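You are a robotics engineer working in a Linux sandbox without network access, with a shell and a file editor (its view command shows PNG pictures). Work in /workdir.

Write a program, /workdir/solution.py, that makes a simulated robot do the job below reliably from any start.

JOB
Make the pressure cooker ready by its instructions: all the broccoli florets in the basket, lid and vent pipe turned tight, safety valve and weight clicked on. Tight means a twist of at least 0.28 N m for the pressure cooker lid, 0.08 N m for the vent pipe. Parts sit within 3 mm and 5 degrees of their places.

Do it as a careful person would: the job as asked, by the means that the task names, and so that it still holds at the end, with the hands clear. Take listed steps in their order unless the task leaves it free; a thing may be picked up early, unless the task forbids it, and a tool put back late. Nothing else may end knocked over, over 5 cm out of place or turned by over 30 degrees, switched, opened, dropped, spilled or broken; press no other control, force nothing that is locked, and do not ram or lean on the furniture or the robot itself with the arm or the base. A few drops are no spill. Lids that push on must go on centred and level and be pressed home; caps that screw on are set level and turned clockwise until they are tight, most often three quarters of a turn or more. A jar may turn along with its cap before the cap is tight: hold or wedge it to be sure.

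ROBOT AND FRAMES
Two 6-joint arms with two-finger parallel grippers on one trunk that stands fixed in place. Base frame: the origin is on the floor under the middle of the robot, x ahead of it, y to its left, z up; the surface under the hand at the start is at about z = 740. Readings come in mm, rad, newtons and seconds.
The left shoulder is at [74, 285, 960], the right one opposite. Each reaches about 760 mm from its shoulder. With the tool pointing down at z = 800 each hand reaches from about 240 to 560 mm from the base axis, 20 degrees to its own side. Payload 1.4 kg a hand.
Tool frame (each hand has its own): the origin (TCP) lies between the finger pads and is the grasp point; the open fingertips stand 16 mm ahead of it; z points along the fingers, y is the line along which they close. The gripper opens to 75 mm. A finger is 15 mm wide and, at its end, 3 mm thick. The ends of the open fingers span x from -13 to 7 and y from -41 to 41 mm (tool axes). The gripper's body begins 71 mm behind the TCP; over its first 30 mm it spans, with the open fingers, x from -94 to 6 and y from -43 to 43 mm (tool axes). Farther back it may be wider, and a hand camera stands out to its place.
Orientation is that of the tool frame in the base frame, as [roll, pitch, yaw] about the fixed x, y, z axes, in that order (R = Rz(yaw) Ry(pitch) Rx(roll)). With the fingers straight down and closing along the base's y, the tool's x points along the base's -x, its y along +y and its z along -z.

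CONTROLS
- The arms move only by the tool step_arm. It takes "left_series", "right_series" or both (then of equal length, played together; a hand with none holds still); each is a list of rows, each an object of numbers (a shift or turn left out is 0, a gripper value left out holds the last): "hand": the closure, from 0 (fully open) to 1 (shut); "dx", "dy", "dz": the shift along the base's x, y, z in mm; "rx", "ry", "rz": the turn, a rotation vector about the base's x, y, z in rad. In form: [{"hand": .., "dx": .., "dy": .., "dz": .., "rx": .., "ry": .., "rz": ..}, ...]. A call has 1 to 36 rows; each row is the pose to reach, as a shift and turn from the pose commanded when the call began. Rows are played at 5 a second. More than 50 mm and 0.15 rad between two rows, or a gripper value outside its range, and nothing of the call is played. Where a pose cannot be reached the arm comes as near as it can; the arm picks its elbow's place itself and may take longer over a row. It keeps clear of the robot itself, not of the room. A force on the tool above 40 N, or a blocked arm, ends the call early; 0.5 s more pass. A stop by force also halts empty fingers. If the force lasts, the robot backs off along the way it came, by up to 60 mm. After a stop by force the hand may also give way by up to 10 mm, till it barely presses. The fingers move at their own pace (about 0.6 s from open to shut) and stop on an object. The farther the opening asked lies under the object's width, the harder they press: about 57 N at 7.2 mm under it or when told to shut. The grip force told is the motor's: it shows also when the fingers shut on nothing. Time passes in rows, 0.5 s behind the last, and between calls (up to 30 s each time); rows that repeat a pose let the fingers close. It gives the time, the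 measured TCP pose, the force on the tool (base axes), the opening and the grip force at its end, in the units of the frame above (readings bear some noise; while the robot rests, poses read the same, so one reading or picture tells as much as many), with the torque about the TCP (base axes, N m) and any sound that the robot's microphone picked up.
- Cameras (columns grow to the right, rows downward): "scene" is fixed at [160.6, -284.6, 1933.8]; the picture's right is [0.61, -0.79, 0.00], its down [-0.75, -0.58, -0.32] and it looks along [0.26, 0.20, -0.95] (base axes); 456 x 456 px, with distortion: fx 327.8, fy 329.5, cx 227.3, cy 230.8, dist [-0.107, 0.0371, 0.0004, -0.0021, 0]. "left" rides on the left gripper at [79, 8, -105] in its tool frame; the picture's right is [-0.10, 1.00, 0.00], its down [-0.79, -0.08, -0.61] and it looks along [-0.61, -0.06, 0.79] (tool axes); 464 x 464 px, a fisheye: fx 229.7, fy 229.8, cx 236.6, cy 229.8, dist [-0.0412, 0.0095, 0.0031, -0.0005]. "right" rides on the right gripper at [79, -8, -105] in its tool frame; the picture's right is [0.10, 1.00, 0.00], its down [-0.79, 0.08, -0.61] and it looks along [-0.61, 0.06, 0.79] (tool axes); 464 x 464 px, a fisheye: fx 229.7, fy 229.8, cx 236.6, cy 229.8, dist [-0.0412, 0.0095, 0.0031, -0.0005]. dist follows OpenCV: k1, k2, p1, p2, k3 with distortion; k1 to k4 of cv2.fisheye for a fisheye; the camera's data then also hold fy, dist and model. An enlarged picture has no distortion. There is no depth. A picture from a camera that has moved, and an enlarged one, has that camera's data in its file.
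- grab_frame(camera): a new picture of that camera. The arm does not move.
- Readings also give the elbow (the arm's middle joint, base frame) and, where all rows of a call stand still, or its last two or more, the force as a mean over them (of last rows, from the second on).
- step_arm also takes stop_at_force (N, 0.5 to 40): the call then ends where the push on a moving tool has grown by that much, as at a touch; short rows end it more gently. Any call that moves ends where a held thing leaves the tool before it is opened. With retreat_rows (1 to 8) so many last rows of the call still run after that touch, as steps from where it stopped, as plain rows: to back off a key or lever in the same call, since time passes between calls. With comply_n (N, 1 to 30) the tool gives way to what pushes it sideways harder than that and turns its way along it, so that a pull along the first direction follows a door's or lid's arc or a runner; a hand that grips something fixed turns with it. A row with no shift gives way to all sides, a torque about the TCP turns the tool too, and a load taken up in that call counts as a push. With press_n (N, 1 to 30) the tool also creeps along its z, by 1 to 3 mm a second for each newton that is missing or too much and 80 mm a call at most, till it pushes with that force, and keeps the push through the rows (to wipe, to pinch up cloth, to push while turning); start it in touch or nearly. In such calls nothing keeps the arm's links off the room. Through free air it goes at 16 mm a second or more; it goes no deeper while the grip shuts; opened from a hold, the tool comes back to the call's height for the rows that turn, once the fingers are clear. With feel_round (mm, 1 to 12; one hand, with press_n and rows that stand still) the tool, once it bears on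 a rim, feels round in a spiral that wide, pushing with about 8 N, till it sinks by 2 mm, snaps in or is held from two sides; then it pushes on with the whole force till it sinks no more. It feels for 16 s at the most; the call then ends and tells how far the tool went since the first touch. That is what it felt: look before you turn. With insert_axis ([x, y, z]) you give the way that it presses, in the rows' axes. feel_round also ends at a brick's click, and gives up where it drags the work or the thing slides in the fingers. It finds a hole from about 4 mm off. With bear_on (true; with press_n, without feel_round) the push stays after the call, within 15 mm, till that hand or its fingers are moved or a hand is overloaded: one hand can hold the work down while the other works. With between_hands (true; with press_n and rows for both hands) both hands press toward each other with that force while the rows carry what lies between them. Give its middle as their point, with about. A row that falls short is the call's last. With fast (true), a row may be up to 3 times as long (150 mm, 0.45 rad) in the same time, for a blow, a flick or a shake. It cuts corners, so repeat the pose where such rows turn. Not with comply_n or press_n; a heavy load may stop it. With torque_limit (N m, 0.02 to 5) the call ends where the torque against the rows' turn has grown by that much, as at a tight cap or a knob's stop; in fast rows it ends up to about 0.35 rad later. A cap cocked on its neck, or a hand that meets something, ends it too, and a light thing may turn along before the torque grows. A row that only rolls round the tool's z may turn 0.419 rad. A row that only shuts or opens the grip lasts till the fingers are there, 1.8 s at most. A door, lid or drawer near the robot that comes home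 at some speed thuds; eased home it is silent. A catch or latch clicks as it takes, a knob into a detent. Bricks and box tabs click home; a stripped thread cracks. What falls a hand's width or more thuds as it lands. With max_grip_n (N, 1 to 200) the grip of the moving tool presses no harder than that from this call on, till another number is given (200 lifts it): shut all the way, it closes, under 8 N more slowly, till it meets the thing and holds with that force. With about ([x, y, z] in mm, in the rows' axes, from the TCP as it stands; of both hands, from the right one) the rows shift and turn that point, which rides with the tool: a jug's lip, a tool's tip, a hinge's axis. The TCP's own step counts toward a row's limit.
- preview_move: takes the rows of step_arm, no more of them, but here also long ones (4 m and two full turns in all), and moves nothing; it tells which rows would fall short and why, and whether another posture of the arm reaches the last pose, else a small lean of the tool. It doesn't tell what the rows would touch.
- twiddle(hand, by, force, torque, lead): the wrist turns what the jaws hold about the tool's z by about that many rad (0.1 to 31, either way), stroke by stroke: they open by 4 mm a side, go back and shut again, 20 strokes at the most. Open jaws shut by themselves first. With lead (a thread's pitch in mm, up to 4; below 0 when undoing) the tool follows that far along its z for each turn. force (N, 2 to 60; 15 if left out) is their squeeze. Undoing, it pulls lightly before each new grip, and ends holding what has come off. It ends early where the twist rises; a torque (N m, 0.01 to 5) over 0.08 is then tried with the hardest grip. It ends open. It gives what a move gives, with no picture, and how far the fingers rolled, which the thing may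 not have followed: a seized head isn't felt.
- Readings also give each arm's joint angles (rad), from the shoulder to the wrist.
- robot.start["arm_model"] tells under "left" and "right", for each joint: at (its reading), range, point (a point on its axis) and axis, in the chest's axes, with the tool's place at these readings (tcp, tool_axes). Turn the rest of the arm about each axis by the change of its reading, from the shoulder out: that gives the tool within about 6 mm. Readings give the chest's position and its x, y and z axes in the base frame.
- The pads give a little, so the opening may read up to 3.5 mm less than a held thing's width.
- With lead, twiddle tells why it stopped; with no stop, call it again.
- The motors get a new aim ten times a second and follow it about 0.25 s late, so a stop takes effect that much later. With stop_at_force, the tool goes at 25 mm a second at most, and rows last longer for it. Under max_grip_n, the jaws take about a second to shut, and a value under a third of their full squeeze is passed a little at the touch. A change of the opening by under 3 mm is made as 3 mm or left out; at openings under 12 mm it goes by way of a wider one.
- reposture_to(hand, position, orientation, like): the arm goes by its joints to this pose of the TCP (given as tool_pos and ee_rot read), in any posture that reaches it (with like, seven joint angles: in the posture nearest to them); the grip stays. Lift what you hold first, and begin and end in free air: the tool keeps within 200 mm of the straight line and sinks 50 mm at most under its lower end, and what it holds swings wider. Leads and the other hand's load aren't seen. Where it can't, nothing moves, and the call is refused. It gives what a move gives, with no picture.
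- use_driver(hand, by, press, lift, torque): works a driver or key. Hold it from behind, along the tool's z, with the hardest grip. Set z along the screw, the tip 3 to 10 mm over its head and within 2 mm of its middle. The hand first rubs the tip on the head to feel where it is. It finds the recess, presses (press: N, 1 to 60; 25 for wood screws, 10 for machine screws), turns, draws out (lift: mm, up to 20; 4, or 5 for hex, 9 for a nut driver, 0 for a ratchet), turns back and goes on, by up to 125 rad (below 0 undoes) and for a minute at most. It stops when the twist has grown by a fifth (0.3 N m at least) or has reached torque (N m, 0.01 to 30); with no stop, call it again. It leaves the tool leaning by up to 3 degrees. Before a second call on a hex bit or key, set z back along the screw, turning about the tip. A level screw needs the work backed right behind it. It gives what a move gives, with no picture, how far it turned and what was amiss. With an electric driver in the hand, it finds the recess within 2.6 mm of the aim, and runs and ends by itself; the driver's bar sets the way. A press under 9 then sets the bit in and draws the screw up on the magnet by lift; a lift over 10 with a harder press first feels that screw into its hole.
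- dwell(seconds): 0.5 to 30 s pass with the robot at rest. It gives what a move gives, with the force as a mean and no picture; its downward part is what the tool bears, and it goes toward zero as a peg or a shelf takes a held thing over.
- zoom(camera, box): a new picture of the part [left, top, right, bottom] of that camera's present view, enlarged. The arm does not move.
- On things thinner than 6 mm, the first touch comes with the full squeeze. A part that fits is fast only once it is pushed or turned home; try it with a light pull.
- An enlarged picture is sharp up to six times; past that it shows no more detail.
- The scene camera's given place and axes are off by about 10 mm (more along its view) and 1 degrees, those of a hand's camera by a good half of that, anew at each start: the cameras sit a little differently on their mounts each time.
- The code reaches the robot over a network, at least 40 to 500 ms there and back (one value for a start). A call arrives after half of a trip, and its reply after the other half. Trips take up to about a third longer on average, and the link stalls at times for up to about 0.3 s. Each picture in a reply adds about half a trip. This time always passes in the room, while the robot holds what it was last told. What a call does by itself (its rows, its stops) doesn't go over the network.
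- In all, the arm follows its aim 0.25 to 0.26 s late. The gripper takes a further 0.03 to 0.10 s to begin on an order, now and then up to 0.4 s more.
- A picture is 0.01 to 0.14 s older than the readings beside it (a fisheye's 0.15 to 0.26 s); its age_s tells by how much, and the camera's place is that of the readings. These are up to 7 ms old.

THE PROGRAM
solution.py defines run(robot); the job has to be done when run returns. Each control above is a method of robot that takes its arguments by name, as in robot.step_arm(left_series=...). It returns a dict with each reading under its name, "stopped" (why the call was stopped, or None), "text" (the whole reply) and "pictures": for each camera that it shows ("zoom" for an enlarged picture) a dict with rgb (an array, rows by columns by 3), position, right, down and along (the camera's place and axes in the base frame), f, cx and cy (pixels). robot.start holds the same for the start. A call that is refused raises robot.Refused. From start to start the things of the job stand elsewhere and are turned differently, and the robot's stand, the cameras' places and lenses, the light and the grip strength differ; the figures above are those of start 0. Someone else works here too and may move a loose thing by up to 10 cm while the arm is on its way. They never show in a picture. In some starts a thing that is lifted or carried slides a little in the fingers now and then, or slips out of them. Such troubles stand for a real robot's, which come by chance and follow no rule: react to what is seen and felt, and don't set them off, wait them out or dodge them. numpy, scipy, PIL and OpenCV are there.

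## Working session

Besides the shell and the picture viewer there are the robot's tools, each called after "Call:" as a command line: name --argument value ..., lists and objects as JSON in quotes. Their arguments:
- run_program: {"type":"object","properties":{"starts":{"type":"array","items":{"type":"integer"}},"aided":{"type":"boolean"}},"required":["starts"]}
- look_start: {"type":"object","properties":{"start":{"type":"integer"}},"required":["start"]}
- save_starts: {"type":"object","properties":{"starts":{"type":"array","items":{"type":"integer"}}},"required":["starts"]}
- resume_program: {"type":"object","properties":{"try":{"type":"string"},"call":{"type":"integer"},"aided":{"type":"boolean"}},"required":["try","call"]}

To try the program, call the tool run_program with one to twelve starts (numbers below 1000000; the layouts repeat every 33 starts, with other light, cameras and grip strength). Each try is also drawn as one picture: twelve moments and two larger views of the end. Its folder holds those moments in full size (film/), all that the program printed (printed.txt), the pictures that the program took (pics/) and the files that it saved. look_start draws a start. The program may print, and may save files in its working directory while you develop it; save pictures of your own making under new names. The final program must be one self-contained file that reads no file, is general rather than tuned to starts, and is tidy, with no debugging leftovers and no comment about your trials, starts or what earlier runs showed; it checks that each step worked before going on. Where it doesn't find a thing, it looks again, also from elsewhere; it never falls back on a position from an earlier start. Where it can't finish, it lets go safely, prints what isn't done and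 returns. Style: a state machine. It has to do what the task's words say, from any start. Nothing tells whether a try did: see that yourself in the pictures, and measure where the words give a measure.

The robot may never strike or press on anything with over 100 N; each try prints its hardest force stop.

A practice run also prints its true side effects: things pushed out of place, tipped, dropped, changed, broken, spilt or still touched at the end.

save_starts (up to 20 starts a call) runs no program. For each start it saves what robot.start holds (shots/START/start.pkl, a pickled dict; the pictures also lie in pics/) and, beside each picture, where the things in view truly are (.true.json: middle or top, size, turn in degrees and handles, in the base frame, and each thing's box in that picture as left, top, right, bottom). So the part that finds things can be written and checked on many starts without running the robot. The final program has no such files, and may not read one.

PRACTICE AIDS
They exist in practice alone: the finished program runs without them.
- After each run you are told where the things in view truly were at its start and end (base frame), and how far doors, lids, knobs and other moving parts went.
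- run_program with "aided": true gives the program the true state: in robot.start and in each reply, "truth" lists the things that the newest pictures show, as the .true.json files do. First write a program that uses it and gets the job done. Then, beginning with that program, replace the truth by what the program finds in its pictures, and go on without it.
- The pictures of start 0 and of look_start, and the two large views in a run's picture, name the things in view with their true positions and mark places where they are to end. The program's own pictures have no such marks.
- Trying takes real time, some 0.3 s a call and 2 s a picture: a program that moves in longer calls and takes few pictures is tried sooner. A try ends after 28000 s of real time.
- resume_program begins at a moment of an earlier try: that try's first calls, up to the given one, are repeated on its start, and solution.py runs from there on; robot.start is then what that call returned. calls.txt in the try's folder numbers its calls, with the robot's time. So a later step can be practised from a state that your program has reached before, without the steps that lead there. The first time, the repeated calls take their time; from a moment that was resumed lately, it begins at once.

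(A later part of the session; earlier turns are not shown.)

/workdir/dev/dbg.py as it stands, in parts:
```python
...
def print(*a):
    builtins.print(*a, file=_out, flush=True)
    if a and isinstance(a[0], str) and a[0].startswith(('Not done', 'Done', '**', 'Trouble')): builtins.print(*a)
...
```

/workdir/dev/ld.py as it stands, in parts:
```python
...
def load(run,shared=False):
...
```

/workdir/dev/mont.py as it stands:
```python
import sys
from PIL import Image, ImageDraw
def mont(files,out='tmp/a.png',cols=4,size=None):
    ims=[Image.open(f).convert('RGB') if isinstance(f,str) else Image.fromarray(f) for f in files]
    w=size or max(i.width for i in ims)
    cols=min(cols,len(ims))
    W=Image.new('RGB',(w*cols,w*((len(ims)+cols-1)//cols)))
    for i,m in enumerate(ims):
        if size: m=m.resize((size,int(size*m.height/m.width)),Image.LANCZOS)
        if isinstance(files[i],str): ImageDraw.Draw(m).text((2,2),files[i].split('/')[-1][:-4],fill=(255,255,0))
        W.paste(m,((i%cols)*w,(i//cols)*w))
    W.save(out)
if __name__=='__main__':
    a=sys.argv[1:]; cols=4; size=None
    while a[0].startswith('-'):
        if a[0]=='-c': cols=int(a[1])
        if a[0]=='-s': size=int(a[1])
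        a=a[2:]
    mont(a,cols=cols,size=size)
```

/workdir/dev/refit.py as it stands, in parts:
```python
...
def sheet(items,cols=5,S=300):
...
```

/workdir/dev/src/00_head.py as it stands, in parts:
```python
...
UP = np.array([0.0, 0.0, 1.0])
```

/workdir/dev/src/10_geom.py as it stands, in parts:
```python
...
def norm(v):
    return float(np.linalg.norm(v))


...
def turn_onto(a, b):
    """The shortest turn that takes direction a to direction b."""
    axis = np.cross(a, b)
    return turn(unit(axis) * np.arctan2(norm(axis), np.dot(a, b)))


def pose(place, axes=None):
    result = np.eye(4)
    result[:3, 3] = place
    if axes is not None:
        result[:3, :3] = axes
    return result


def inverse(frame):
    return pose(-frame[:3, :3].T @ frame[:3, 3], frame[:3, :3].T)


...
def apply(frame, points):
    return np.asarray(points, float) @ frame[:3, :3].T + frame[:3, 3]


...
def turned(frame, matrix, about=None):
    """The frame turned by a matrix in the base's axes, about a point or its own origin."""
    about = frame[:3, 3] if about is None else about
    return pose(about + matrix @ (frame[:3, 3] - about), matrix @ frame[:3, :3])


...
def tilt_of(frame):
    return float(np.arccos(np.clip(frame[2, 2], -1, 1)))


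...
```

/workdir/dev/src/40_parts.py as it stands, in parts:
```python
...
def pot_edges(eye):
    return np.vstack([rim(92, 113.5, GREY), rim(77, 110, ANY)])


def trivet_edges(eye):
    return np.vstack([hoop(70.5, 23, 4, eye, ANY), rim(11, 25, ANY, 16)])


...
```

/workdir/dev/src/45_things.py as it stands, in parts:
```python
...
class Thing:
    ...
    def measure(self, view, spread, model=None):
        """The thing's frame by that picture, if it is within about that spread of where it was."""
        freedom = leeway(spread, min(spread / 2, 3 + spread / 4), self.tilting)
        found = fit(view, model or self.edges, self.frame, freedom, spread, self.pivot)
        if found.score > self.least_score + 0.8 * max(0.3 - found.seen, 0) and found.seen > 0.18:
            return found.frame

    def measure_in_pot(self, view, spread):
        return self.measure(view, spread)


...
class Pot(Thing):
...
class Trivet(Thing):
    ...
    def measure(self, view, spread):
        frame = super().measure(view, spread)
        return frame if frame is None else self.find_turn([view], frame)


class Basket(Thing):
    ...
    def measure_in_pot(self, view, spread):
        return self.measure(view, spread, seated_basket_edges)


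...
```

```bash
cd /workdir && sed -n 260,500p dev/src/80_job.py; cat dev/dbg.py; cat dev/e11.py
```

```text
        seats = spun(pose(LID_SEAT * UP), ALL_ROUND)
        self.fetch(lid, pot.frame @ seats)
        seat = inverse(pot.frame) @ self.easiest(arm, pot.frame @ seats)
        tool = pot.frame @ raised(seat, 35) @ inverse(arm.hold)
        aside = np.array([shifted(tool, side * tool[:3, 1]) for side in (-120, 120)])
        arm.travel(aside[np.argmin(effort(arm, aside, self.room(), lid.release))], self.room())
        frame = self.sight_pot()
        print("   pot past lid", frame[:3, 3] - pot.place)
        if flat_distance(frame[:3, 3], pot.place) > 4:
            self.move_pot(frame)
        arm.travel(pot.frame @ raised(seat, 30) @ inverse(arm.hold), self.room())
        self.check_hold(arm)
        arm.settle(pot.frame @ raised(seat, 16) @ inverse(arm.hold), 30.0, 0.6)
        arm.line(pot.frame @ raised(seat, -2) @ inverse(arm.hold), 12.0, stop_at_force=14)
        height = apply(inverse(pot.frame), (arm.tool @ arm.hold)[:3, 3])[2]
        print("   lid down at", height, arm.force, arm.stopped)
        if arm.opening < lid.width[0] or height > LID_SEAT + 4.5:
            raise Trouble("the lid does not go down over the rim")
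        self.let_go(arm, lid.release)

    def look_at_lid(self):
        """Measure the lid on the pot from above."""
        lid = self.lid
        for _ in range(3):
            view = self.look_down(lid.middle + 20 * UP)
            frame = lid.measure(view, 12)
            if frame is not None:
                lid.frame = lid.find_turn([view], frame)
                self.move_pot(shifted(self.pot.frame, (lid.place - self.pot.place) * [1, 1, 0]))
                print("   lid", lid.place - self.pot.place, np.degrees(tilt_of(lid.frame)), np.degrees(heading(lid.frame[:, 0])))
                return
            self.search(self.left, lid)
        raise Trouble("the lid cannot be made out")

    def wound_back(self, thing, opening):
        """The upright grip on a thing that leaves the wrist most room to turn it clockwise, and that room."""
        arm = self.left
        tools = spun(levelled(thing.frame), rad(np.arange(0, 360, 5))) @ thing.grip(0)
        free = effort(arm, tools, self.room(thing), opening) < np.inf
        room = np.array([np.argmin(np.r_[np.roll(free, -index - 1)[::-1], False]) for index in range(len(free))])
        if room.max() < 6:
            raise Trouble("there is no room to turn the " + thing.name)
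        return tools[room.argmax()], rad(5) * (room.max() - 1)

    def tighten(self, thing, torque, press, step, least_turn, most_turn):
        """Turn a thing clockwise, stroke by stroke, until it twice resists with that torque. True if it does."""
        arm, last = self.left, thing.wound + most_turn
        for _ in range(30):
            tool, room = self.wound_back(thing, thing.opening)
            if not self.grasp(arm, thing, tool):
                raise Trouble("the %s is not where it was" % thing.name)
            frame = thing.frame
            made = arm.twist(thing.place, room - rad(15), step, press_n=press, torque_limit=torque)
            print("   twisted", np.degrees(made), np.degrees(room), np.degrees(thing.wound + made))
            if "torque" in str(arm.stopped):
                firmer = 1.0 if thing.wound + made > least_turn else 1.4
                made += arm.twist(thing.place, rad(15), rad(1.5), press_n=press, torque_limit=firmer * torque)
                print("   again", np.degrees(made))
            tight = "torque" in str(arm.stopped)
            self.let_go(arm, thing.release, 30)
            thing.frame, thing.wound = spun(frame, [-made])[0], thing.wound + made
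            if tight or thing.wound > last:
                break
        return tight

    def tighten_lid(self):
        if not any(self.tighten(self.lid, torque, 28, rad(4), rad(50), rad(240)) for torque in (0.45, 0.36)):
            raise Trouble("the lid does not get tight")
        self.look_at_lid()
        return self.next_step("tighten_lid")

    def sight_lid(self, *covers):
        frame = self.lid.measure(self.left.view().past(*covers), 8)
        if frame is None:
            raise Trouble("the lid is not where it was")
        self.lid.frame = frame

    def line_up(self, thing, mark, edges, mouth):
        """Hold a fitting over the mouth of its seat, by pictures that show both it and a mark on the lid.

        Mark and mouth are frames on the lid. Gives the fitting's frame at the mouth.
        """
        arm, lid = self.left, self.lid
        arm.travel(lid.frame @ raised(mouth, 19) @ inverse(arm.hold), self.room())
        thing.frame = arm.tool @ arm.hold
        self.sight_lid(thing)
        for _ in range(6):
            view = arm.close_view(apply(lid.frame @ mouth, 14 * UP), 30)
            self.check_hold(arm, view)
            found = fit(view.past(thing), edges, lid.frame @ mark, leeway(2.5, 0.4, 0.004, 0.15), 3)
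            if found.score > 0.27 and found.seen > 0.3:
                swing = heading(apply(inverse(lid.frame), found.place)) - heading(mark[:3, 3])
                lid.frame = spun(lid.frame, [swing])[0]
                lid.frame = shifted(lid.frame, found.place - (lid.frame @ mark)[:3, 3])
            miss = inverse(lid.frame @ mouth) @ thing.frame
            print("   miss", miss[:3, 3], np.degrees(miss[:2, 2]), round(found.score, 2))
            if norm(miss[:2, 3]) < 0.7 and tilt_of(miss) < rad(1.5):
                break
            arm.steer(lid.frame @ raised(mouth, 15) @ inverse(arm.hold), 20.0)
        return lid.frame @ mouth

    def put_on_lid(self, thing, mark, edges, mouth, depth):
        """Fetch a fitting and slide it that deep onto its seat, of which the mouth is a point on the lid."""
        arm, lid = self.left, self.lid
        mouths = spun(pose(mouth), ALL_ROUND)
        self.fetch(thing, lid.frame @ raised(mouths, -depth))
        clicks = arm.clicks
        mouth = raised(inverse(lid.frame) @ self.easiest(arm, lid.frame @ raised(mouths, -depth)), depth)
        for attempt in range(4):
            goal = self.line_up(thing, mark, edges, mouth)
            arm.settle(raised(goal, 3) @ inverse(arm.hold), 20.0, 0.6, 2)
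            if attempt:
                arm.line(goal @ inverse(arm.hold), 10.0)
                arm.play([arm.tool] * 3, press_n=8, feel_round=3)
            else:
                arm.line(raised(goal, -depth) @ inverse(arm.hold), 10.0, stop_at_force=12)
            thing.frame = arm.tool @ arm.hold
            self.sight_lid(thing)
            self.check_hold(arm)
            local = apply(inverse(lid.frame @ mouth), thing.place)
            say(arm, "on lid %s" % local)
            if local[2] < -depth / 2 and norm(local[:2]) < 3:
                thing.clicked = arm.clicks > clicks
                return self.let_go(arm, thing.release, 30)
            arm.line(raised(arm.tool, 15), 20.0)
        raise Trouble("the %s does not go onto its seat" % thing.name)

    def sits_on_lid(self, thing, seat, above):
        """Whether a look from close by shows the fitting upright on that point of the lid, or up to so much above."""
        arm, lid = self.left, self.lid
        if not self.over_pot(thing):
            return False
        axes = levelled(thing.frame)[:3, :3]
        for turn_by in SECOND_LOOKS:
            thing.frame = pose(apply(lid.frame, seat), axes)
            tool = self.handiest(spun(thing.frame, ALL_ROUND) @ thing.grip(0), self.room(thing), thing.opening, turn_by)
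            arm.travel(raised(tool, 36), self.room(), thing.opening)
            self.sight_lid()
            thing.frame = pose(apply(lid.frame, seat + above / 2 * UP), axes)
            view = arm.close_view(thing.middle, 30)
            found = max((fit(view, thing.edges, frame, leeway(1.5, 1 + above / 2, 0.02, 0.2), 4, thing.pivot)
                         for frame in spun(thing.frame, thing.twists)), key=lambda one: one.score)
            local = apply(inverse(lid.frame), found.place) - seat
            print("   sits", thing.name, local, np.degrees(tilt_of(found.frame)), round(found.score, 2))
            if found.score > thing.least_score and norm(local[:2]) < 3 and -3.5 < local[2] < above + 2.5:
                thing.frame, thing.level, thing.fitted = found.frame, found.place[2], True
                return True
        if not thing.clicked and thing.wound < np.pi:
            thing.frame, thing.fitted = None, False
        return False

    def mount(self, thing, seat, above, mark, edges, mouth, depth):
        """See to it that a fitting stands on its seat, or up to so much above it."""
        if not self.sits_on_lid(thing, seat, above) and not thing.clicked and thing.wound < np.pi:
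            thing.wound = 0.0
            self.put_on_lid(thing, mark, edges, mouth, depth)
            if not self.sits_on_lid(thing, seat, above):
                raise Trouble("the %s does not stand on its seat" % thing.name)

    def put_pipe(self):
        self.mount(self.pipe, PIPE_SEAT, 5, pose(STUD), stud_edges, STUD, 5.3)
        if not self.tighten(self.pipe, 0.12, 5, rad(8), rad(720), rad(2000)):
            raise Trouble("the vent pipe does not get tight")
        self.look_at_lid()
        if not self.sits_on_lid(self.pipe, PIPE_SEAT, 0):
            raise Trouble("the vent pipe is not screwed down")
        return self.next_step("put_pipe")

    def click_on(self, thing, seat):
        """Press a fitting home with the shut fingertips, and listen for its click."""
        arm = self.left
        tools = spun(levelled(thing.frame), ALL_ROUND) @ grip([1, 0, thing.top], FINGERTIP, 0)
        tool, clicks = self.handiest(tools, self.room(thing), 0.0), arm.clicks
        arm.travel(raised(tool, 14), self.room(), 0.0)
        arm.settle(raised(tool, 4), 20.0, 0.7)
        arm.line(tool, 10.0)
        for force in (20, 30, 30):
            arm.play([arm.tool] * 12, press_n=force)
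            say(arm, "pressed")
            thing.clicked |= arm.clicks > clicks
            if thing.clicked:
                break
        arm.line(raised(tool, 15), 20.0)
        if not self.sits_on_lid(thing, seat, 0) or not thing.clicked:
            raise Trouble("the %s has not clicked on" % thing.name)

    def put_valve(self):
        self.mount(self.valve, VALVE_SEAT, 3, pose(SOCKET), socket_edges, SOCKET, 4.5)
        self.click_on(self.valve, VALVE_SEAT)
        return self.next_step("put_valve")

    def put_weight(self):
        pipe = pose(PIPE_SEAT, levelled(inverse(self.lid.frame) @ self.pipe.frame)[:3, :3])
        self.mount(self.weight, WEIGHT_SEAT, 4, pipe, pipe_edges, PIPE_SEAT + self.pipe.top * UP, 13.0)
        self.click_on(self.weight, WEIGHT_SEAT)
        return self.next_step("put_weight")

    def recover(self):
        """Free the hands, see where the pot is now, and take up the work again."""
        for arm in self.arms:
            self.free_hand(arm)
        if self.chart is None:
            return "look_around"
        if "put_lid" not in self.undone:
            self.look_at_lid()
        elif not self.over_pot(self.lid):
            if not self.pot_placed:
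                return "clear_way" if self.way is not None or self.troubles["put_trivet"] > 3 else "draw_lid"
            self.look_into_pot()
            if "put_ring" in self.undone and flat_distance(self.pot.place, self.way[-1]) > 25:
                return "clear_way"
        return self.next_step()

    def finish(self):
        """Bring the hands clear and tell how far the job has got."""
        for arm in self.arms:
            with contextlib.suppress(Trouble):
                self.free_hand(arm)
            with contextlib.suppress(Trouble):
                self.park(arm)
        print("Not done: " + ", ".join(STEPS[step] for step in self.undone) if self.undone else "Done.")
        return None


def carry_out(job, state):
    while state is not None:
        try:
            state = getattr(job, state)()
        except Trouble as trouble:
            print("Trouble: %s." % trouble)
            job.troubles[job.next_step()] += 1
            state = "recover" if job.troubles[job.next_step()] < MOST_TROUBLES else "finish"


def run(robot):
    carry_out(Job(robot), "look_around")


# ---- development only
import io, os, pickle, time
np.set_printoptions(precision=1, suppress=True, linewidth=200)
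LOG, TAG, TRUTH, CALLS = [], [''], {}, [0]
VERBOSE = 1
import builtins
_out = open('debug.txt', 'w')
def print(*a):
    builtins.print(*a, file=_out, flush=True)
    if a and isinstance(a[0], str) and a[0].startswith(('Not done', 'Done', '**', 'Trouble')): builtins.print(*a)
_call, _fit, _view = Arm.call, fit, Arm.view
def _logged_call(self, control, **arguments):
    reply = _call(self, control, **arguments)
    CALLS[0] += 1
    if reply.get('stopped'): print('   !! stopped', self.side, reply['stopped'])
    odd = [l for l in reply.get('text', '').split('\n') if l.strip() and not l.startswith(('stops so far', 'left_', 'right_', 'chest', 't:', 'taken', 'left joints', 'right joints', 'truth', 'stopped in')) and control not in ('zoom', 'grab_frame')]
    if odd: print('   ~~', odd)
    if 'pictures' in reply and len(reply['pictures']):
        p = dict(list(reply['pictures'].values())[0])
        p['rgb'] = cv2.imencode('.png', p['rgb'])[1]
        LOG.append(dict(tag=TAG[0], side=self.side, pic=p, tool=self.reading, mount=self.mount.copy(), errors=self.errors.copy(), opening=self.opening, t=reply.get('t'),
                        q=self.readings.get(self.side + '_joint angles'), truth=reply.get('truth'), fits=[], call=CALLS[0], tint=self.table_tint))
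    return reply
Arm.call = _logged_call
def _logged_view(self, box=None):
    view = _view(self, box); view.index = len(LOG) - 1
    return view
Arm.view = _logged_view
def true_near(view, frame, name):
    ts = [t for t in LOG[view.index]['truth'] or [] if name.split()[-1] == t['name'].split()[-1]]
    return min(ts, key=lambda t: norm(np.array(t['centre']) - frame[:3, 3]), default=None)
def fit(view, model, guess, information, search=0.0, height=0.0):
    f = _fit(view, model, guess, information, search, height)
    if TAG[0] != 'look_around' and hasattr(view, 'index') and view.index < len(LOG):
        rows = model(apply(inverse(f.frame), view.eye)); u = view.project(apply(f.frame, rows[:, :3]))
        name = getattr(model, '__name__', '?').replace('_edges', '')
        LOG[view.index]['fits'].append(dict(name=name, pixels=u[view.shows(u)], score=f.score, frame=f.frame, guess=guess))
        if VERBOSE and (f.score > .45 or len(LOG[view.index]['fits']) < 2):
            t = true_near(view, f.frame, name)
            extra = ''
            if t:
                c = apply(f.frame, [0, 0, t['size'][2] / 2]); extra = 'true %s y%.0f t%.0f err %s' % (t['centre'], t['yaw'], t['tilt'], c - t['centre'])
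            print('   #%d %s s%.2f v%.2f at %s tilt %s d %s %s' % (view.index, name, f.score, f.seen, f.place, np.degrees(f.frame[:2, 2]), f.place - guess[:3, 3], extra))
    return f
def save_log():
    pickle.dump(LOG, open('log.pkl', 'wb'))
class _P(pickle.Pickler):
    def persistent_id(self, o):
        if o is self.robot: return 'robot'
        if isinstance(o, type) and globals().get(o.__name__) is o and o.__module__ == __name__: return o.__name__
class _U(pickle.Unpickler):
    def persistent_load(self, k): return self.robot if k == 'robot' else globals()[k]
def dump(robot, job, state):
    with open('state_%03d_%s.pkl' % (CALLS[0], state), 'wb') as f:
        p = _P(f); p.robot = robot; p.dump((job, state, CALLS[0]))
def resume(robot, path):
    u = _U(open(path, 'rb')); u.robot = robot
    job, state, CALLS[0] = u.load()
    print('   resume gap', gap(job.left.reading, pose(robot.start['left_tool_pos'], job.left.reading[:3, :3]))[0])
    job.left.readings.update({k: v for k, v in robot.start.items() if k.startswith(('left_', 'right_'))})
    state = RESUME[1] or state
    return job, state
def _wrap_state(name):
    method = getattr(Job, name)
    def state(self):
        TAG[0] = name; dump(self.left.robot, self, name)
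        print('==', name, 'call', CALLS[0], 'cpu %.0f' % time.process_time())
        if name == STOP_AT[0]: raise SystemExit
        return method(self)
    setattr(Job, name, state)
STOP_AT = [None]
for _n in [n for n, v in list(vars(Job).items()) if callable(v) and v.__code__.co_argcount == 1 and any(('"%s"' % n) in l for l in open('/workdir/dev/src/80_job.py'))]: _wrap_state(_n)
_plan_move = plan_move
def plan_move(thing, *a, **k):
    m = _plan_move(thing, *a, **k)
    if m is None: print('   plan', thing.name, None); return m
    print('   plan %s: %s cost %.1f lean %.0f roll %.0f spot %s' % (thing.name, m.arm.side, m.cost, np.degrees(np.arccos(-m.tool[2, 2])), np.degrees(m.arm.reach.posture(m.tool)[5]), m.spot and (m.spot[0][:3, 3], 'lying' * int(is_lying(m.spot[0])))))
    return m
_shut = Arm.shut
def _logged_shut(self, squeeze):
    a = self.tool; _shut(self, squeeze)
    print('   shut %.1f force %.1f moved %s F %s' % (self.opening, self.readings[self.side + '_gripper_force'], self.tool[:3, 3] - a[:3, 3], self.force))
Arm.shut = _logged_shut
_run = run
RESUME = [None, None]
def run(robot):
    try:
        if RESUME[0]:
            job, state = resume(robot, RESUME[0])
            if 'carry_out' in globals(): carry_out(job, state)
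            else:
                while state != 'stop': state = getattr(job, state)()
        else: _run(robot)
    except SystemExit: pass
    except Exception:
        import traceback; print(' ', traceback.format_exc()); print('**', traceback.format_exc()[-300:])
    finally: save_log()

_fm = Floret.measure
def _floret_measure(self, view, spread):
    f = _fm(self, view, spread)
    t = f is not None and true_near(view, f, 'floret')
    print('   #%d floret' % view.index, None if f is None else (f[:3, 3], round(np.degrees(heading(f[:, 0])))), t and (t['centre'], t['yaw'] + 90, t['tilt'], apply(inverse(f), t['centre'])))
    if f is not None: LOG[view.index]['fits'].append(dict(name='floret', pixels=view.project(apply(f, [(x, 0, 21) for x in range(-38, 13, 2)] + [(0, y, 21) for y in range(-23, 24, 2)])), score=1, frame=f))
    return f
Floret.measure = _floret_measure


def say(arm,tag):
    print('  ',tag,'z %.1f'%arm.tool[2,3],arm.tool[:2,3],'F',arm.force,'T',np.array(arm.readings[arm.side+'_wrist_torque'])*1000,'roll %.0f'%np.degrees(arm.reach.posture(arm.tool)[5]),'open %.1f'%arm.opening)
def truth(arm,*names):
    arm.view(); print('   truth',[(t['name'].split()[-1],t['centre'],t['yaw'],t['tilt']) for t in LOG[-1]['truth'] or [] if t['name'].split()[-1] in names])
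MOST_TROUBLES = 4
_call2 = Arm.call
def _capped(self, control, **a):
    if CALLS[0] > CAP[0]: print('** call cap'); raise SystemExit
    return _call2(self, control, **a)
CAP = [1000]
Arm.call = _capped
_fip = Job.find_in_pot; _seen = set()
def _find_in_pot(self, thing, height, spread):
    local = _fip(self, thing, height, spread)
    if (thing.name, TAG[0]) not in _seen:
        _seen.add((thing.name, TAG[0])); arm = self.left; tag = TAG[0]
        for turn_by in (0, rad(100)):
            base = self.handiest(spun(pose(self.pot.middle), ALL_ROUND) @ grip([30, 0, 0], 85, 0), self.room(), FULL_OPENING, turn_by)
            for off in (-30, 0, 26):
                arm.travel(arm.drawn_in(base @ pose([off, 0, 0])), self.room(), FULL_OPENING)
                TAG[0] = 'extra'
                arm.view(); LOG[-1].update(thing=thing.name, pot=self.pot.frame, frame=thing.frame, off=off, zoom=0)
                arm.close_view(self.pot.middle, 112); LOG[-1].update(thing=thing.name, pot=self.pot.frame, frame=thing.frame, off=off, zoom=1)
                TAG[0] = tag
    return local
Job.find_in_pot = _find_in_pot
CAP[0] = 1200
```

```bash
cd /workdir && cat dev/src/50_arm.py dev/src/55_calib.py
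```

```text
# ---------------------------------------------------------------- moving one arm

class Arm:
    """One arm with its hand camera. Moves are closed on the readings, which takes out the arm's sag."""

    def __init__(self, robot, side, readings):
        self.robot, self.side, self.readings = robot, side, readings
        foot = np.add(robot.start["arm_model"][side]["point"][0], robot.start["chest position"])
        self.reach = Reach([foot[0], foot[1], robot.start["chest position"][2]])
        self.lens = robot.start["pictures"][side]
        self.mount = inverse(self.reading) @ self.camera_as_told(self.lens)
        self.errors = np.zeros(14)
        self.table_tint = np.zeros(3)
        self.held, self.hold, self.lifted = None, None, False
        self.stopped, self.clicks, self.failures = None, 0, []

    @property
    def reading(self):
        angles = self.readings[self.side + "_ee_rot"]
        return pose(self.readings[self.side + "_tool_pos"], Rotation.from_euler("xyz", angles).as_matrix())

    @property
    def tool(self):
        return self.actual(self.reading)

    def hinges(self, reading):
        """The axes of the first eight errors: the foot's two tilts and the six joints' offsets."""
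        return [(self.reach.foot, axis) for axis in np.eye(3)[:2]] + self.reach.joints(reading)

    def actual(self, reading):
        """Where the tool is when it is read there. Errors 8 to 10 shift the foot, the last three turn the camera."""
        tool = reading
        for (point, axis), error in zip(self.hinges(reading)[::-1], self.errors[7::-1]):
            tool = turned(tool, turn(error * axis), point)
        return shifted(tool, self.errors[8:11])

    def camera(self, tool):
        return tool @ pose(np.zeros(3), turn(self.errors[11:])) @ self.mount

    def as_read(self, tool):
        reading = tool
        for _ in range(3):
            reading = reading @ inverse(self.actual(reading)) @ tool
        return reading

    @property
    def opening(self):
        return self.readings[self.side + "_opening"]

    @property
    def force(self):
        return np.array(self.readings[self.side + "_wrist_force"], float)

    @staticmethod
    def camera_as_told(picture):
        axes = np.array([picture["right"], picture["down"], picture["along"]], float).T
        return pose(picture["position"], Rotation.from_matrix(axes).as_matrix())

    def call(self, control, **arguments):
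        try:
            reply = getattr(self.robot, control)(**arguments)
        except self.robot.Refused as refusal:
            raise Trouble("%s was refused: %s" % (control, refusal))
        self.readings.update({key: value for key, value in reply.items() if key.startswith(("left_", "right_"))})
        self.stopped = reply.get("stopped")
        self.clicks += len(re.findall("heard:.*(?:snap|click)", reply.get("text", "")))
        return reply

    def view(self, box=None):
        if box is None:
            picture = self.call("grab_frame", camera=self.side)["pictures"][self.side]
        else:
            picture = self.call("zoom", camera=self.side, box=[float(edge) for edge in box])["pictures"]["zoom"]
        return View(picture, self)

    def close_view(self, place, radius):
        """An enlarged picture of a ball of that radius."""
        whole = View(self.lens, self)
        half = np.clip(whole.focal[0] * radius / norm(place - whole.eye), whole.size / 12, whole.size / 3)
        middle = np.clip(whole.project(place), half, whole.size - half)
        return self.view(np.r_[middle - half, middle + half])

    def finger_view(self):
        return self.close_view(apply(self.tool, [0, 0, 5]), 60)

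    def calibrate_camera(self, views):
        """Place the camera on the hand by the fingers' outline, which stays sharp in a blend of pictures."""
        view = views[0]
        view.rgb = np.mean([one.rgb for one in views], 0)
        view.clear = np.pad(np.ones((view.size - 6,) * 2, np.uint8), 3)
        fingers = finger_edges(np.mean([one.opening for one in views]))
        shifts = [(*across, along) for across in circle(8, 0, 4)[:, :2] for along in range(-32, 33, 16)]
        fits = [fit(view, lambda eye: fingers, shifted(view.tool, view.camera[:3, :3] @ shift),
                    leeway(14, 14, 0.008, 0.008), search=10) for shift in shifts]
        found = max(fits, key=lambda one: one.score)
        if found.score > 0.5:
            self.mount = inverse(found.frame) @ view.camera
        return found.score > 0.5

    def play(self, path, opening=None, rest=1, **options):
        """Run through the poses, five a second. True if nothing stopped the arm."""
        path = [self.as_read(step) for step in path]
        path += path[-1:] * rest
        for first in range(0, len(path), 36):
            start, rows = self.reading, []
            for step in path[first:first + 36]:
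                change = np.r_[step[:3, 3] - start[:3, 3], turn_vector(step[:3, :3] @ start[:3, :3].T)]
                rows.append(dict(zip(("dx", "dy", "dz", "rx", "ry", "rz"), map(float, change))))
                if opening is not None:
                    rows[-1]["hand"] = float(np.clip(1 - opening / FULL_OPENING, 0, 1))
            self.call("step_arm", **{self.side + "_series": rows}, **options)
            if self.stopped:
                return False
        return True

    def paced(self, way, speed):
        """Poses along a way, a fifth of a second apart, with a soft start and stop, and slower at full stretch."""
        way = [blend(a, b, share) for a, b in zip(way, way[1:]) for share in np.arange(4) / 4] + way[-1:]
        _, radius, height, pitch, _, _ = self.reach.posture(np.array([self.as_read(step) for step in way]))
        bends = np.abs(np.diff(self.reach.fold(radius, height, pitch)[3]))
        steps = [gap(a, b) for a, b in zip(way, way[1:])]
        time = np.r_[0, np.cumsum([max(length / speed, 150 * bend / speed, angle / min(0.5, speed / 100))
                                   for (length, angle), bend in zip(steps, bends)])]
        count = int(np.ceil(5 * time[-1])) + 1
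        weights = np.minimum(np.minimum(np.arange(count), np.arange(count)[::-1]) + 1, 2)
        places = np.interp(np.cumsum(weights) / weights.sum() * time[-1], time, np.arange(len(way)))
        return [blend(way[int(at)], way[min(int(at) + 1, len(way) - 1)], at % 1) for at in places]

    def line(self, goal, speed=80.0, **options):
        return self.play(self.paced([self.tool, goal], speed), **options)

    def follow(self, way, speed, opening=None):
        if not self.play(self.paced(way, speed), opening):
            raise Trouble("the %s arm was stopped: %s" % (self.side, self.stopped))

    def steer(self, goal, speed):
        self.follow([self.tool, goal], speed)

    def settle(self, goal, speed=60.0, within=0.8, tries=3):
        """Go straight to the goal and trim until the readings agree with it, but not against something in the way."""
        for _ in range(tries):
            self.steer(goal, speed)
            length, angle = gap(self.tool, goal)
            if length < within and angle < rad(0.8) or self.force @ unit(self.tool[:3, 3] - goal[:3, 3]) > 8:
                break

    def twist(self, point, angle, step, **options):
        """Turn clockwise about an upright axis through the point, that much a row. Gives the angle that was made."""
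        start, before = self.tool, self.reach.posture(self.tool)
        angles = np.r_[0, 0, np.arange(step, angle + step / 2, step)]
        for first in range(0, len(angles), 35):
            if not self.play([shifted(turned(start, turn(-one * UP), point), (self.tool[2, 3] - start[2, 3]) * UP)
                              for one in angles[first:first + 35]], **options):
                break
        change = before - self.reach.posture(self.tool)
        return change[0] + change[5]

    def set_opening(self, opening, **options):
        self.play([self.tool], opening, rest=2, **options)

    def shut(self, squeeze):
        """Close the fingers with that force, until they come no further."""
        for _ in range(4):
            before = self.opening
            self.set_opening(0.0, max_grip_n=squeeze)
            if self.readings[self.side + "_gripper_force"] > 0.6 * min(squeeze, 40) or before - self.opening < 0.5:
                break

    def sweep(self, start, goal):
        """A way that swings about the arm's foot, so that it stays within reach."""
        a, b = self.reach.posture(start), self.reach.posture(goal)
        length, angle = gap(start, goal)
        count = int(max(length / 25, max(angle, abs(b[5] - a[5])) / 0.15)) + 2
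        way = []
        for share in np.linspace(0, 1, count):
            step = self.reach.tool(a + share * (b - a))
            step[2, 3] = start[2, 3] + share * (goal[2, 3] - start[2, 3])
            way.append(step)
        return way

    def drawn_in(self, tool):
        """The pose, moved toward the arm's foot as far as it needs to be within reach."""
        inward = -toward(self.reach.bearing(tool[:3, 3]))
        for distance in range(0, 90, 6):
            if self.slack(shifted(tool, distance * inward)) > 0:
                return shifted(tool, distance * inward)
        return tool

    def slack(self, tools):
        """How far the poses are inside the arm's limits, which hold for the roll as it is read."""
        return self.reach.slack(tools @ turned(np.eye(4), turn(-self.errors[7] * UP), np.array([-HAND_CRANK, 0, 0])))

    def clearance(self, room, tools, balls):
        """For each pose, how far the forearm and the balls that ride with the tool are from the room."""
        return np.minimum(room.clearance(carried(tools, balls), balls[:, 3:]),
                          room.clearance(self.reach.forearm(tools), FOREARM_BALLS))

    def route(self, goal, room, balls):
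        """The lowest way up, across and down that keeps the balls clear of the room."""
        start, best = self.tool, None
        ends = self.clearance(room, np.array([start, goal]), balls)
        for height in np.arange(min(start[2, 3], goal[2, 3]), max(TABLE + 330, start[2, 3] + 1), 15.0):
            tops = [self.drawn_in(raised(end, height - end[2, 3])) if height > end[2, 3] else end
                    for end in (start, goal)]
            across = np.array(self.sweep(*tops))
            needed = np.minimum(np.min([np.minimum(least, 18) - 2 + 0.3 * np.linalg.norm(across[:, :3, 3] - end[:3, 3], axis=1)
                                        for least, end in zip(ends, (start, goal))], 0), 18)
            shafts = np.array([[blend(end, top, share) for share in (0.2, 0.4, 0.7)]
                               for end, top in zip((start, goal), tops)])
            merit = (min(np.min(self.clearance(room, across, balls) - needed), 0)
                     + min(np.min(self.clearance(room, shafts, balls).T - np.minimum(ends, 8) + 2), 0)
                     + 2 * min(self.slack(across).min() + 5, 0))
            if best is None or merit > best[0]:
                best = (merit, [start, *across, goal])
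            if merit >= 0:
                break
        return best[1]

    def shape(self, opening=None):
        """The balls that fill the hand and what it holds."""
        balls = hand_shape(max(self.opening, opening or 0.0))
        if self.held is None:
            return balls
        load = self.held.balls()
        load[:, :3] = apply(self.hold, load[:, :3])
        return np.vstack([balls, load])

    def travel(self, goal, room, opening=None):
        self.follow(self.route(goal, room, self.shape(opening)), 170.0 if self.held is None else 120.0, opening)
        if gap(self.tool, goal)[0] > 4:
            self.settle(goal, within=3.0)


# ---------------------------------------------------------------- calibrating the arms on what they see

ERROR_SPREAD = np.r_[rad([0.4, 0.5, 0.7, 0.7, 1.3, 2.0, 2.0, 4.0]), 4.0, 4.0, 4.0, rad([0.4, 0.4, 0.4])]


class Calibration:
    """Finds both arms' errors from sightings of things that stand upright on the table and have not moved."""

    def __init__(self, arms):
        self.arms, self.sightings, self.marks = list(arms), [], {}

    def add(self, view, frame, thing, level):
        """The thing was seen at this frame; its foot is known to be at that level."""
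        local = inverse(view.camera) @ frame
        point = apply(frame, thing.pivot * UP)
        self.marks.setdefault(thing.mark, point[:2].copy())
        self.sightings.append((view.arm, view.reading, apply(local, thing.pivot * UP), local[:3, 2], thing.mark,
                               level + thing.pivot, not thing.small))

    def solve(self, rounds=2):
        marks = list(self.marks)
        size = 28 + 2 * len(marks)
        for _ in range(rounds):
            prior = np.r_[np.tile(ERROR_SPREAD, 2), np.full(2 * len(marks), 1000.0)] ** -2
            normal = np.diag(prior)
            pull = -prior * np.r_[self.arms[0].errors, self.arms[1].errors, np.zeros(2 * len(marks))]
            for arm, reading, local_point, local_axis, mark, height, wide in self.sightings:
                tool = arm.actual(reading)
                camera = arm.camera(tool)
                point, axis = apply(camera, local_point), camera[:3, :3] @ local_axis
                hinges = arm.hinges(reading) + [(tool[:3, 3], one) for one in tool[:3, :3].T]
                origins, axes = (np.array(part) for part in zip(*hinges))
                turns = np.vstack([np.cross(axes, point - origins).T, np.cross(axes, UP).T[:2]])
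                slope = np.zeros((5, size))
                first = 14 * self.arms.index(arm)
                slope[:, first:first + 14] = np.hstack([turns[:, :8], np.eye(5)[:, :3], turns[:, 8:]])
                first = 28 + 2 * marks.index(mark)
                slope[:2, first:first + 2] = -np.eye(2)
                sight, distance = unit(point - camera[:3, 3]), norm(point - camera[:3, 3])
                along = np.outer(sight, sight)
                weight = np.eye(5) / (0.01 + distance / 30000 if wide else 0.05)
                weight[:3, :3] = (np.eye(3) - along) / (0.5 + (distance / 280) ** 2) + along / (1 + (distance / 150) ** 2)
                miss = weight @ np.r_[self.marks[mark] - point[:2], height - point[2], -axis[:2]]
                slope = weight @ slope
                trust = 1 / (1 + miss @ miss / 30)
                normal += trust * slope.T @ slope
                pull += trust * slope.T @ miss
            change = np.linalg.solve(normal, pull)
            for index, arm in enumerate(self.arms):
                arm.errors = arm.errors + change[14 * index:14 * index + 14]
            for index, mark in enumerate(marks):
                self.marks[mark] = self.marks[mark] + change[28 + 2 * index:30 + 2 * index]
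```

```bash
cd /workdir && cat dev/ld.py; cat tmp/f1.py; cat dev/refit.py; ls runs | tail -15
```

```text
import sys, pickle, glob; sys.path.insert(0,'/workdir'); sys.path.insert(0,'/workdir/dev')
import numpy as np, cv2
np.set_printoptions(precision=2, suppress=True, linewidth=200)
for f in sorted(glob.glob('/workdir/dev/src/*.py')): exec(compile(open(f).read(),f,'exec'))
from mont import mont
class FakeArm(Arm):
    reading=None; opening=None
    def __init__(self,side,mount,errors=None):
        self.side=side; self.reach=Reach([60,300 if side=='left' else -300,960]); self.mount=mount; self.errors=np.zeros(14) if errors is None else errors
def load(run,shared=False):
    L=pickle.load(open('/workdir/runs/%s/log.pkl'%run,'rb')); arms={}
    for e in L:
        if 'pic' not in e: continue
        e['pic']['rgb']=cv2.imdecode(e['pic']['rgb'],1); e['run']=run
        a=arms.setdefault(e['side'],FakeArm(e['side'],e['mount'])) if shared else FakeArm(e['side'],e['mount'],e.get('errors'))
        a.reading=e['tool']; a.opening=e['opening']; e['arm']=a
        e['v']=View(e['pic'],a)
    return L
def truths(L):
    T={}
    for e in L:
        for t in e['truth'] or []: T[(t['name'].split()[-1] if 'board' not in t['name'] else t['name'].split()[1],tuple(t['centre']))]=t
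    return T
def dots(im,v,X,col=(0,255,0),S=1):
    for u in v.project(X):
        if np.all(np.abs(u)<5000):
            u=np.round((u+.5)*S-.5).astype(int)
            if 0<=u[0]<im.shape[1] and 0<=u[1]<im.shape[0]: im[u[1],u[0]]=col
def bright(rgb,S=1):
    im=cv2.resize(rgb,None,fx=S,fy=S,interpolation=cv2.INTER_CUBIC) if S!=1 else rgb
    return (255*(im/255.)**.7).astype(np.uint8)
import pickle,glob,numpy as np
np.set_printoptions(precision=1,suppress=True,linewidth=200)
for r in sorted(glob.glob('runs/02[24]_start*')):
    L=pickle.load(open(r+'/log.pkl','rb')); print(r)
    last=None
    for i,e in enumerate(L):
        if e['tag'] not in('put_florets','put_ring','put_basket','put_trivet') or not e['truth']: continue
        T=e['truth']; g=lambda n:[t for t in T if t['name'].split()[-1]==n]
        if not g('pot'): continue
        p=np.array(g('pot')[0]['centre'])
        s=''
        for n in('trivet','basket'):
            for t in g(n):
                d=np.array(t['centre'])-p
                if np.hypot(*d[:2])<20 and d[2]<20: s+=' %s %s t%d'%(n,d,t['tilt'])
        for t in g('floret'):
            d=np.array(t['centre'])-p
            if np.hypot(*d[:2])<80 and d[2]>40:
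                a=np.radians(t['yaw']+90); s+='  HELD r%.0f off%.0f t%d z%.0f'%(np.hypot(*d[:2]),(np.degrees(a-np.arctan2(-d[1],-d[0]))+180)%360-180,t['tilt'],d[2])
        if s!=last and s: print('  ',i,e['tag'],s)
        last=s
# refit logged fits with other models: cases(name) -> (view, logged fit, truth)
from ld import *
import os
def cases(name,runs,least=0.3,near=25):
    out=[]
    for r in runs:
        L=load(r)
        for i,e in enumerate(L):
            fs=[f for f in e.get('fits',[]) if f['name']==name]
            if not fs: continue
            f=max(fs,key=lambda f:f['score'])
            ts=[t for t in e['truth'] or [] if t['name'].split()[-1]==name]
            if not ts: continue
            t=ts[0]; c=apply(f['frame'],[0,0,t['size'][2]/2])
            if norm(c-t['centre'])<near: out.append((r,i,e['v'],f,t))
    return out
def sheet(items,cols=5,S=300):
    ims=[]
    for v,pts,label in items:
        u=v.project(pts); lo,hi=u.min(0),u.max(0); c=(lo+hi)/2; h=max(hi-lo)*.65; k=S/(2*h)
        M=np.array([[k,0,S/2-k*c[0]],[0,k,S/2-k*c[1]]]); im=bright(cv2.warpAffine(v.rgb,M,(S,S),flags=cv2.INTER_CUBIC))
        for p in u[v.shows(u)]@M[:,:2].T+M[:,2]: cv2.circle(im,(int(round(p[0])),int(round(p[1]))),1,(0,255,0),-1)
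        cv2.putText(im,label,(3,13),0,.45,(255,255,0),1); ims.append(im)
    while len(ims)%cols: ims.append(0*ims[0])
    cv2.imwrite('/workdir/tmp/a.png',np.vstack([np.hstack(ims[i:i+cols]) for i in range(0,len(ims),cols)])[...,::-1])
022_start2
022_start33
022_start8
023_start8
024_start1
024_start3
024_start4
024_start41
024_start5
024_start6
025_start4
026_start10
026_start34
026_start7
026_start9
```

```bash
cd /workdir && cat > tmp/g1.py <<'EOF'
exec(open('dev/ld.py').read())
np.set_printoptions(precision=1, suppress=True)
import collections
R=collections.defaultdict(list)
for run in ('026_start7','026_start10','026_start34'):
    L=load(run)
    for i,e in enumerate(L):
        if e['tag']!='extra': continue
        T=e['truth'] or []
        g=lambda n:[t for t in T if t['name'].split()[-1]==n]
        nm=e['thing']
        if not g('pot') or not g(nm): print('no truth',run,i,nm); continue
        true=np.array(g(nm)[0]['centre'])-g('pot')[0]['centre']
        v=e['v']
        out=[]
        for mode in ('prev','level','tight'):
            pot=Pot(); pot.frame=e['pot'] if mode=='prev' else turned(e['pot'],turn_onto(e['pot'][:3,2],UP),apply(e['pot'],112*UP))
            if mode=='tight': pot.tilting=0.008
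            f=pot.measure(v,8)
            if f is None: out.append(None); continue
            th={'trivet':Trivet,'basket':Basket,'ring':Ring}[nm]()
            h={'trivet':5,'basket':30,'ring':110}[nm]
            th.frame=f@pose(h*UP)
            fr=th.measure_in_pot(v,5)
            if fr is None: out.append(None); continue
            loc=f[:3,:3].T@(apply(fr,th.pivot*UP)-f[:3,3])
            err=loc[:2]@f[:2,:2].T-true[:2]
            out.append(np.r_[err,np.degrees(tilt_of(f))])
            R[(nm,e['off'],e['zoom'],mode)].append(norm(err))
        eye=apply(inverse(e['pot']),v.eye)
        if nm=='trivet': print(run[4:],i,nm,e['off'],e['zoom'],'eye',eye,'true',true[:2],out)
for k in sorted(R): print(k,len(R[k]),np.round(np.mean(R[k]),2),np.round(np.max(R[k]),2))
EOF
python3 tmp/g1.py
```

```text
start7 33 trivet -30 0 eye [  2.7  17.3 287.1] true [ 0. -2.] [array([-0.4, -0.2,  0.7]), array([-0.1, -0.4,  0.4]), array([ 0.3, -0.4,  0.1])]
start7 34 trivet -30 1 eye [  2.7  17.3 287.1] true [ 0. -2.] [array([-0.3,  0.1,  0.5]), array([-0. , -0.1,  0.2]), array([ 0.2, -0.2,  0. ])]
start7 35 trivet 0 0 eye [ -0.5  46.3 286.1] true [ 0. -2.] [array([-0.7,  0.5,  0.4]), array([-0.4,  0.4,  0.2]), array([-0.4,  0.2,  0.1])]
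start7 36 trivet 0 1 eye [ -0.5  46.3 286.1] true [ 0. -2.] [array([-0.8,  1.1,  0.7]), array([-0.4,  0.9,  0.4]), array([-0.2,  0.6,  0.1])]
start7 37 trivet 26 0 eye [ -3.5  72.2 285.4] true [ 0. -2.] [array([-0.8,  1.2,  0.6]), array([-0.6,  1.1,  0.4]), array([-0.5,  0.7,  0.1])]
start7 38 trivet 26 1 eye [ -3.5  72.2 285.4] true [ 0. -2.] [array([-0.3,  0.3,  0.3]), array([-0.1,  0.2,  0.4]), array([-0.5,  0.3,  0.1])]
start7 39 trivet -30 0 eye [-11.  -11.9 285.2] true [ 0. -2.] [array([-0.8, -0.6,  0.5]), array([-0.5, -0.8,  0.3]), array([-0.3, -0.7,  0.1])]
start7 40 trivet -30 1 eye [-11.  -11.9 285.2] true [ 0. -2.] [array([-0.6, -0.2,  0.9]), array([-0.3, -0.4,  0.6]), array([-0.1, -0.9,  0.1])]
start7 41 trivet 0 0 eye [-22.5 -37.4 286.9] true [ 0. -2.] [array([-0.4, -1.4,  0.4]), array([-0.1, -1.5,  0.2]), array([ 0.1, -1.5,  0.1])]
start7 42 trivet 0 1 eye [-22.5 -37.4 286.9] true [ 0. -2.] [array([-0.1,  4.3,  0.6]), array([0.2, 4.2, 0.4]), array([0.2, 3.9, 0.1])]
start7 43 trivet 26 0 eye [-32.8 -62.8 285.7] true [ 0. -2.] [array([0. , 1. , 0.5]), array([0.3, 0.7, 0.3]), array([0.4, 0.5, 0.1])]
start7 44 trivet 26 1 eye [-32.8 -62.8 285.7] true [ 0. -2.] [array([-0.3, -2.3,  0.8]), array([-0.1, -2.5,  0.7]), array([ 0.4, -2.7,  0.2])]
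start10 38 trivet -30 0 eye [ -3.3 -20.8 298.5] true [-2. -2.] [array([0.2, 0.2, 0.6]), array([-0.4, -0.3,  0.1]), array([-0.3, -0.3,  0. ])]
start10 39 trivet -30 1 eye [ -3.3 -20.8 298.5] true [-2. -2.] [array([0.4, 0.6, 0.8]), array([-0.2, -0. ,  0. ]), array([-0.3, -0. ,  0. ])]
start10 40 trivet 0 0 eye [  2.5 -51.4 298.8] true [-2. -2.] [array([0.2, 1.1, 0.6]), array([-0.2,  0.7,  0.1]), array([-0.3,  0.6,  0. ])]
start10 41 trivet 0 1 eye [  2.5 -51.4 298.8] true [-2. -2.] [array([ 2.8, -1.5,  1. ]), array([ 2.3, -2.1,  0.3]), array([ 2.1, -2.3,  0. ])]
start10 42 trivet 26 0 eye [  2.4 -75.6 296.8] true [-2. -2.] [array([0.5, 1.5, 0.9]), array([-0.2,  0.8,  0.2]), array([-0.3,  0.7,  0. ])]
start10 43 trivet 26 1 eye [  2.4 -75.6 296.8] true [-2. -2.] [array([0.4, 0.1, 0.8]), array([-0.1, -0.4,  0.6]), array([-0.6, -0. ,  0.1])]
start10 44 trivet -30 0 eye [  3.7  14.5 298.3] true [-2. -2.] [array([-1.1, -0.4,  0.2]), array([-1.7, -1. ,  0.5]), array([-1.4, -0.6,  0.1])]
start10 45 trivet -30 1 eye [  3.7  14.5 298.3] true [-2. -2.] [array([2.7, 2.7, 0.7]), array([1.9, 2.1, 0.1]), array([1.6, 2.4, 0. ])]
start10 46 trivet 0 0 eye [ 13.   44.  300.4] true [-2. -2.] [array([-0.9, -0.8,  0.3]), array([-0.6,  0.2,  0.5]), array([-1.2, -0.8,  0.1])]
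start10 47 trivet 0 1 eye [ 13.   44.  300.4] true [-2. -2.] [array([3. , 5.2, 0.5]), array([2.7, 4.5, 0.2]), array([2.7, 4.6, 0. ])]
start10 48 trivet 26 0 eye [ 18.2  69.6 300.1] true [-2. -2.] [array([1.4, 3.2, 0.3]), array([1. , 2.6, 0.6]), array([1.2, 3.1, 0.1])]
start10 49 trivet 26 1 eye [ 18.2  69.6 300.1] true [-2. -2.] [array([-1.7, -2. ,  0.4]), array([-2. , -2.4,  0.2]), array([-1.9, -2.5,  0.1])]
start34 39 trivet -30 0 eye [ -1.4  28.5 310.1] true [0. 1.] [array([-0.5, -0.1,  1. ]), array([0.3, 0.3, 0.3]), array([0.5, 0.5, 0.1])]
start34 40 trivet -30 1 eye [ -1.4  28.5 310.1] true [0. 1.] [array([-0.3,  0.2,  1.1]), array([0.6, 0.6, 0.2]), array([0.8, 0.7, 0. ])]
start34 41 trivet 0 0 eye [ -8.1  56.  310.5] true [0. 1.] [array([-0.2,  0.8,  0.9]), array([0.5, 1.1, 0.3]), array([0.8, 1.2, 0.1])]
start34 42 trivet 0 1 eye [ -8.1  56.  310.5] true [0. 1.] [array([-0.2,  0.9,  0.6]), array([0.4, 1.2, 0.2]), array([0.4, 1.3, 0. ])]
start34 43 trivet 26 0 eye [-15.7  83.3 310.7] true [0. 1.] [array([ 1.3, -2. ,  0.6]), array([ 2. , -1.7,  0.1]), array([ 2. , -1.5,  0. ])]
start34 44 trivet 26 1 eye [-15.7  83.3 310.7] true [0. 1.] [array([ 0.4, -0.1,  0.5]), array([ 0.8, -0. ,  0.6]), array([0.4, 0.2, 0.2])]
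start34 45 trivet -30 0 eye [-14.6 -30.  309.2] true [0. 1.] [array([-1.8, -1.7,  0.9]), array([-0.9, -1.3,  0.4]), array([-1. , -0.9,  0.1])]
start34 46 trivet -30 1 eye [-14.6 -30.  309.2] true [0. 1.] [array([-2.3, -1.4,  0.9]), array([-1.4, -0.9,  0. ]), array([-1.4, -0.9,  0. ])]
start34 47 trivet 0 0 eye [-17.9 -59.7 308. ] true [0. 1.] [array([-0.9, -1.9,  0.5]), array([-0.3, -1.7,  0.5]), array([-0.6, -1.4,  0.1])]
start34 48 trivet 0 1 eye [-17.9 -59.7 308. ] true [0. 1.] [array([-0.9, -1.8,  0. ]), array([-0.4, -1.5,  0.5]), array([-0.7, -1.7,  0.1])]
start34 49 trivet 26 0 eye [-19.4 -85.  309.8] true [0. 1.] [array([-0.9, -3.1,  0.7]), array([-0.4, -2.8,  0.6]), array([-0.7, -2.3,  0.2])]
start34 50 trivet 26 1 eye [-19.4 -85.  309.8] true [0. 1.] [array([-0.7, -3.2,  0.4]), array([-0.3, -2.9,  0.3]), array([-0.5, -2.8,  0.1])]
('basket', -30, 0, 'level') 12 1.01 1.59
('basket', -30, 0, 'prev') 12 1.07 1.64
('basket', -30, 0, 'tight') 12 0.98 1.53
('basket', -30, 1, 'level') 12 1.06 1.66
('basket', -30, 1, 'prev') 12 1.12 1.76
('basket', -30, 1, 'tight') 12 1.09 1.69
('basket', 0, 0, 'level') 12 1.02 1.98
('basket', 0, 0, 'prev') 12 1.08 1.92
('basket', 0, 0, 'tight') 12 1.02 1.85
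('basket', 0, 1, 'level') 12 0.98 1.74
('basket', 0, 1, 'prev') 12 1.02 1.82
('basket', 0, 1, 'tight') 12 1.03 1.76
('basket', 26, 0, 'level') 12 1.03 1.87
('basket', 26, 0, 'prev') 12 1.1 1.91
('basket', 26, 0, 'tight') 12 1.02 1.69
('basket', 26, 1, 'level') 12 1.12 2.16
('basket', 26, 1, 'prev') 12 1.16 2.19
('basket', 26, 1, 'tight') 12 1.1 2.19
('ring', -30, 0, 'level') 6 1.62 2.74
('ring', -30, 0, 'prev') 6 1.51 2.92
('ring', -30, 0, 'tight') 6 1.65 2.84
('ring', -30, 1, 'level') 6 1.36 2.2
('ring', -30, 1, 'prev') 6 1.32 2.37
('ring', -30, 1, 'tight') 6 1.37 2.28
('ring', 0, 0, 'level') 6 1.55 4.52
('ring', 0, 0, 'prev') 6 1.1 2.36
('ring', 0, 0, 'tight') 6 1.25 2.79
('ring', 0, 1, 'level') 6 1.08 2.6
('ring', 0, 1, 'prev') 6 1.08 2.56
('ring', 0, 1, 'tight') 6 1.2 2.75
('ring', 26, 0, 'level') 6 1.41 2.8
('ring', 26, 0, 'prev') 6 1.47 2.52
('ring', 26, 0, 'tight') 6 1.52 2.64
('ring', 26, 1, 'level') 6 1.6 2.99
('ring', 26, 1, 'prev') 6 1.55 3.09
('ring', 26, 1, 'tight') 6 1.67 2.94
('trivet', -30, 0, 'level') 6 0.98 1.99
('trivet', -30, 0, 'prev') 6 0.99 2.44
('trivet', -30, 0, 'tight') 6 0.88 1.51
('trivet', -30, 1, 'level') 6 1.03 2.85
('trivet', -30, 1, 'prev') 6 1.43 3.78
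('trivet', -30, 1, 'tight') 6 1.18 2.91
('trivet', 0, 0, 'level') 6 1.06 1.69
('trivet', 0, 0, 'prev') 6 1.25 2.14
('trivet', 0, 0, 'tight') 6 1.16 1.55
('trivet', 0, 1, 'level') 6 2.73 5.23
('trivet', 0, 1, 'prev') 6 2.96 5.96
('trivet', 0, 1, 'tight') 6 2.71 5.38
('trivet', 26, 0, 'level') 6 1.82 2.81
('trivet', 26, 0, 'prev') 6 2.2 3.51
('trivet', 26, 0, 'tight') 6 1.74 3.32
('trivet', 26, 1, 'level') 6 1.65 3.11
('trivet', 26, 1, 'prev') 6 1.58 3.29
('trivet', 26, 1, 'tight') 6 1.71 3.1
```

```bash
cd /workdir && cat > tmp/g2.py <<'EOF'
exec(open('dev/refit.py').read().replace('from ld import *',open('dev/ld.py').read()))
items=[]
for run,idx in (('026_start7',(33,34,42)),('026_start10',(38,44,45)),('026_start34',(39,40,46))):
    L=load(run)
    for i in idx:
        e=L[i]; v=e['v']
        pot=Pot(); pot.frame=turned(e['pot'],turn_onto(e['pot'][:3,2],UP),apply(e['pot'],112*UP)); pot.tilting=.008
        f=pot.measure(v,8); th=Trivet(); th.frame=f@pose(5*UP); fr=th.measure_in_pot(v,5)
        pts=np.vstack([apply(f,pot_edges(None)[::3,:3]),apply(fr,trivet_edges(apply(inverse(fr),v.eye))[::2,:3])])
        items.append((v,pts,'%s %d'%(run,i)))
sheet(items,3,520)
EOF
python3 tmp/g2.py
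```

```text
(no output)
```

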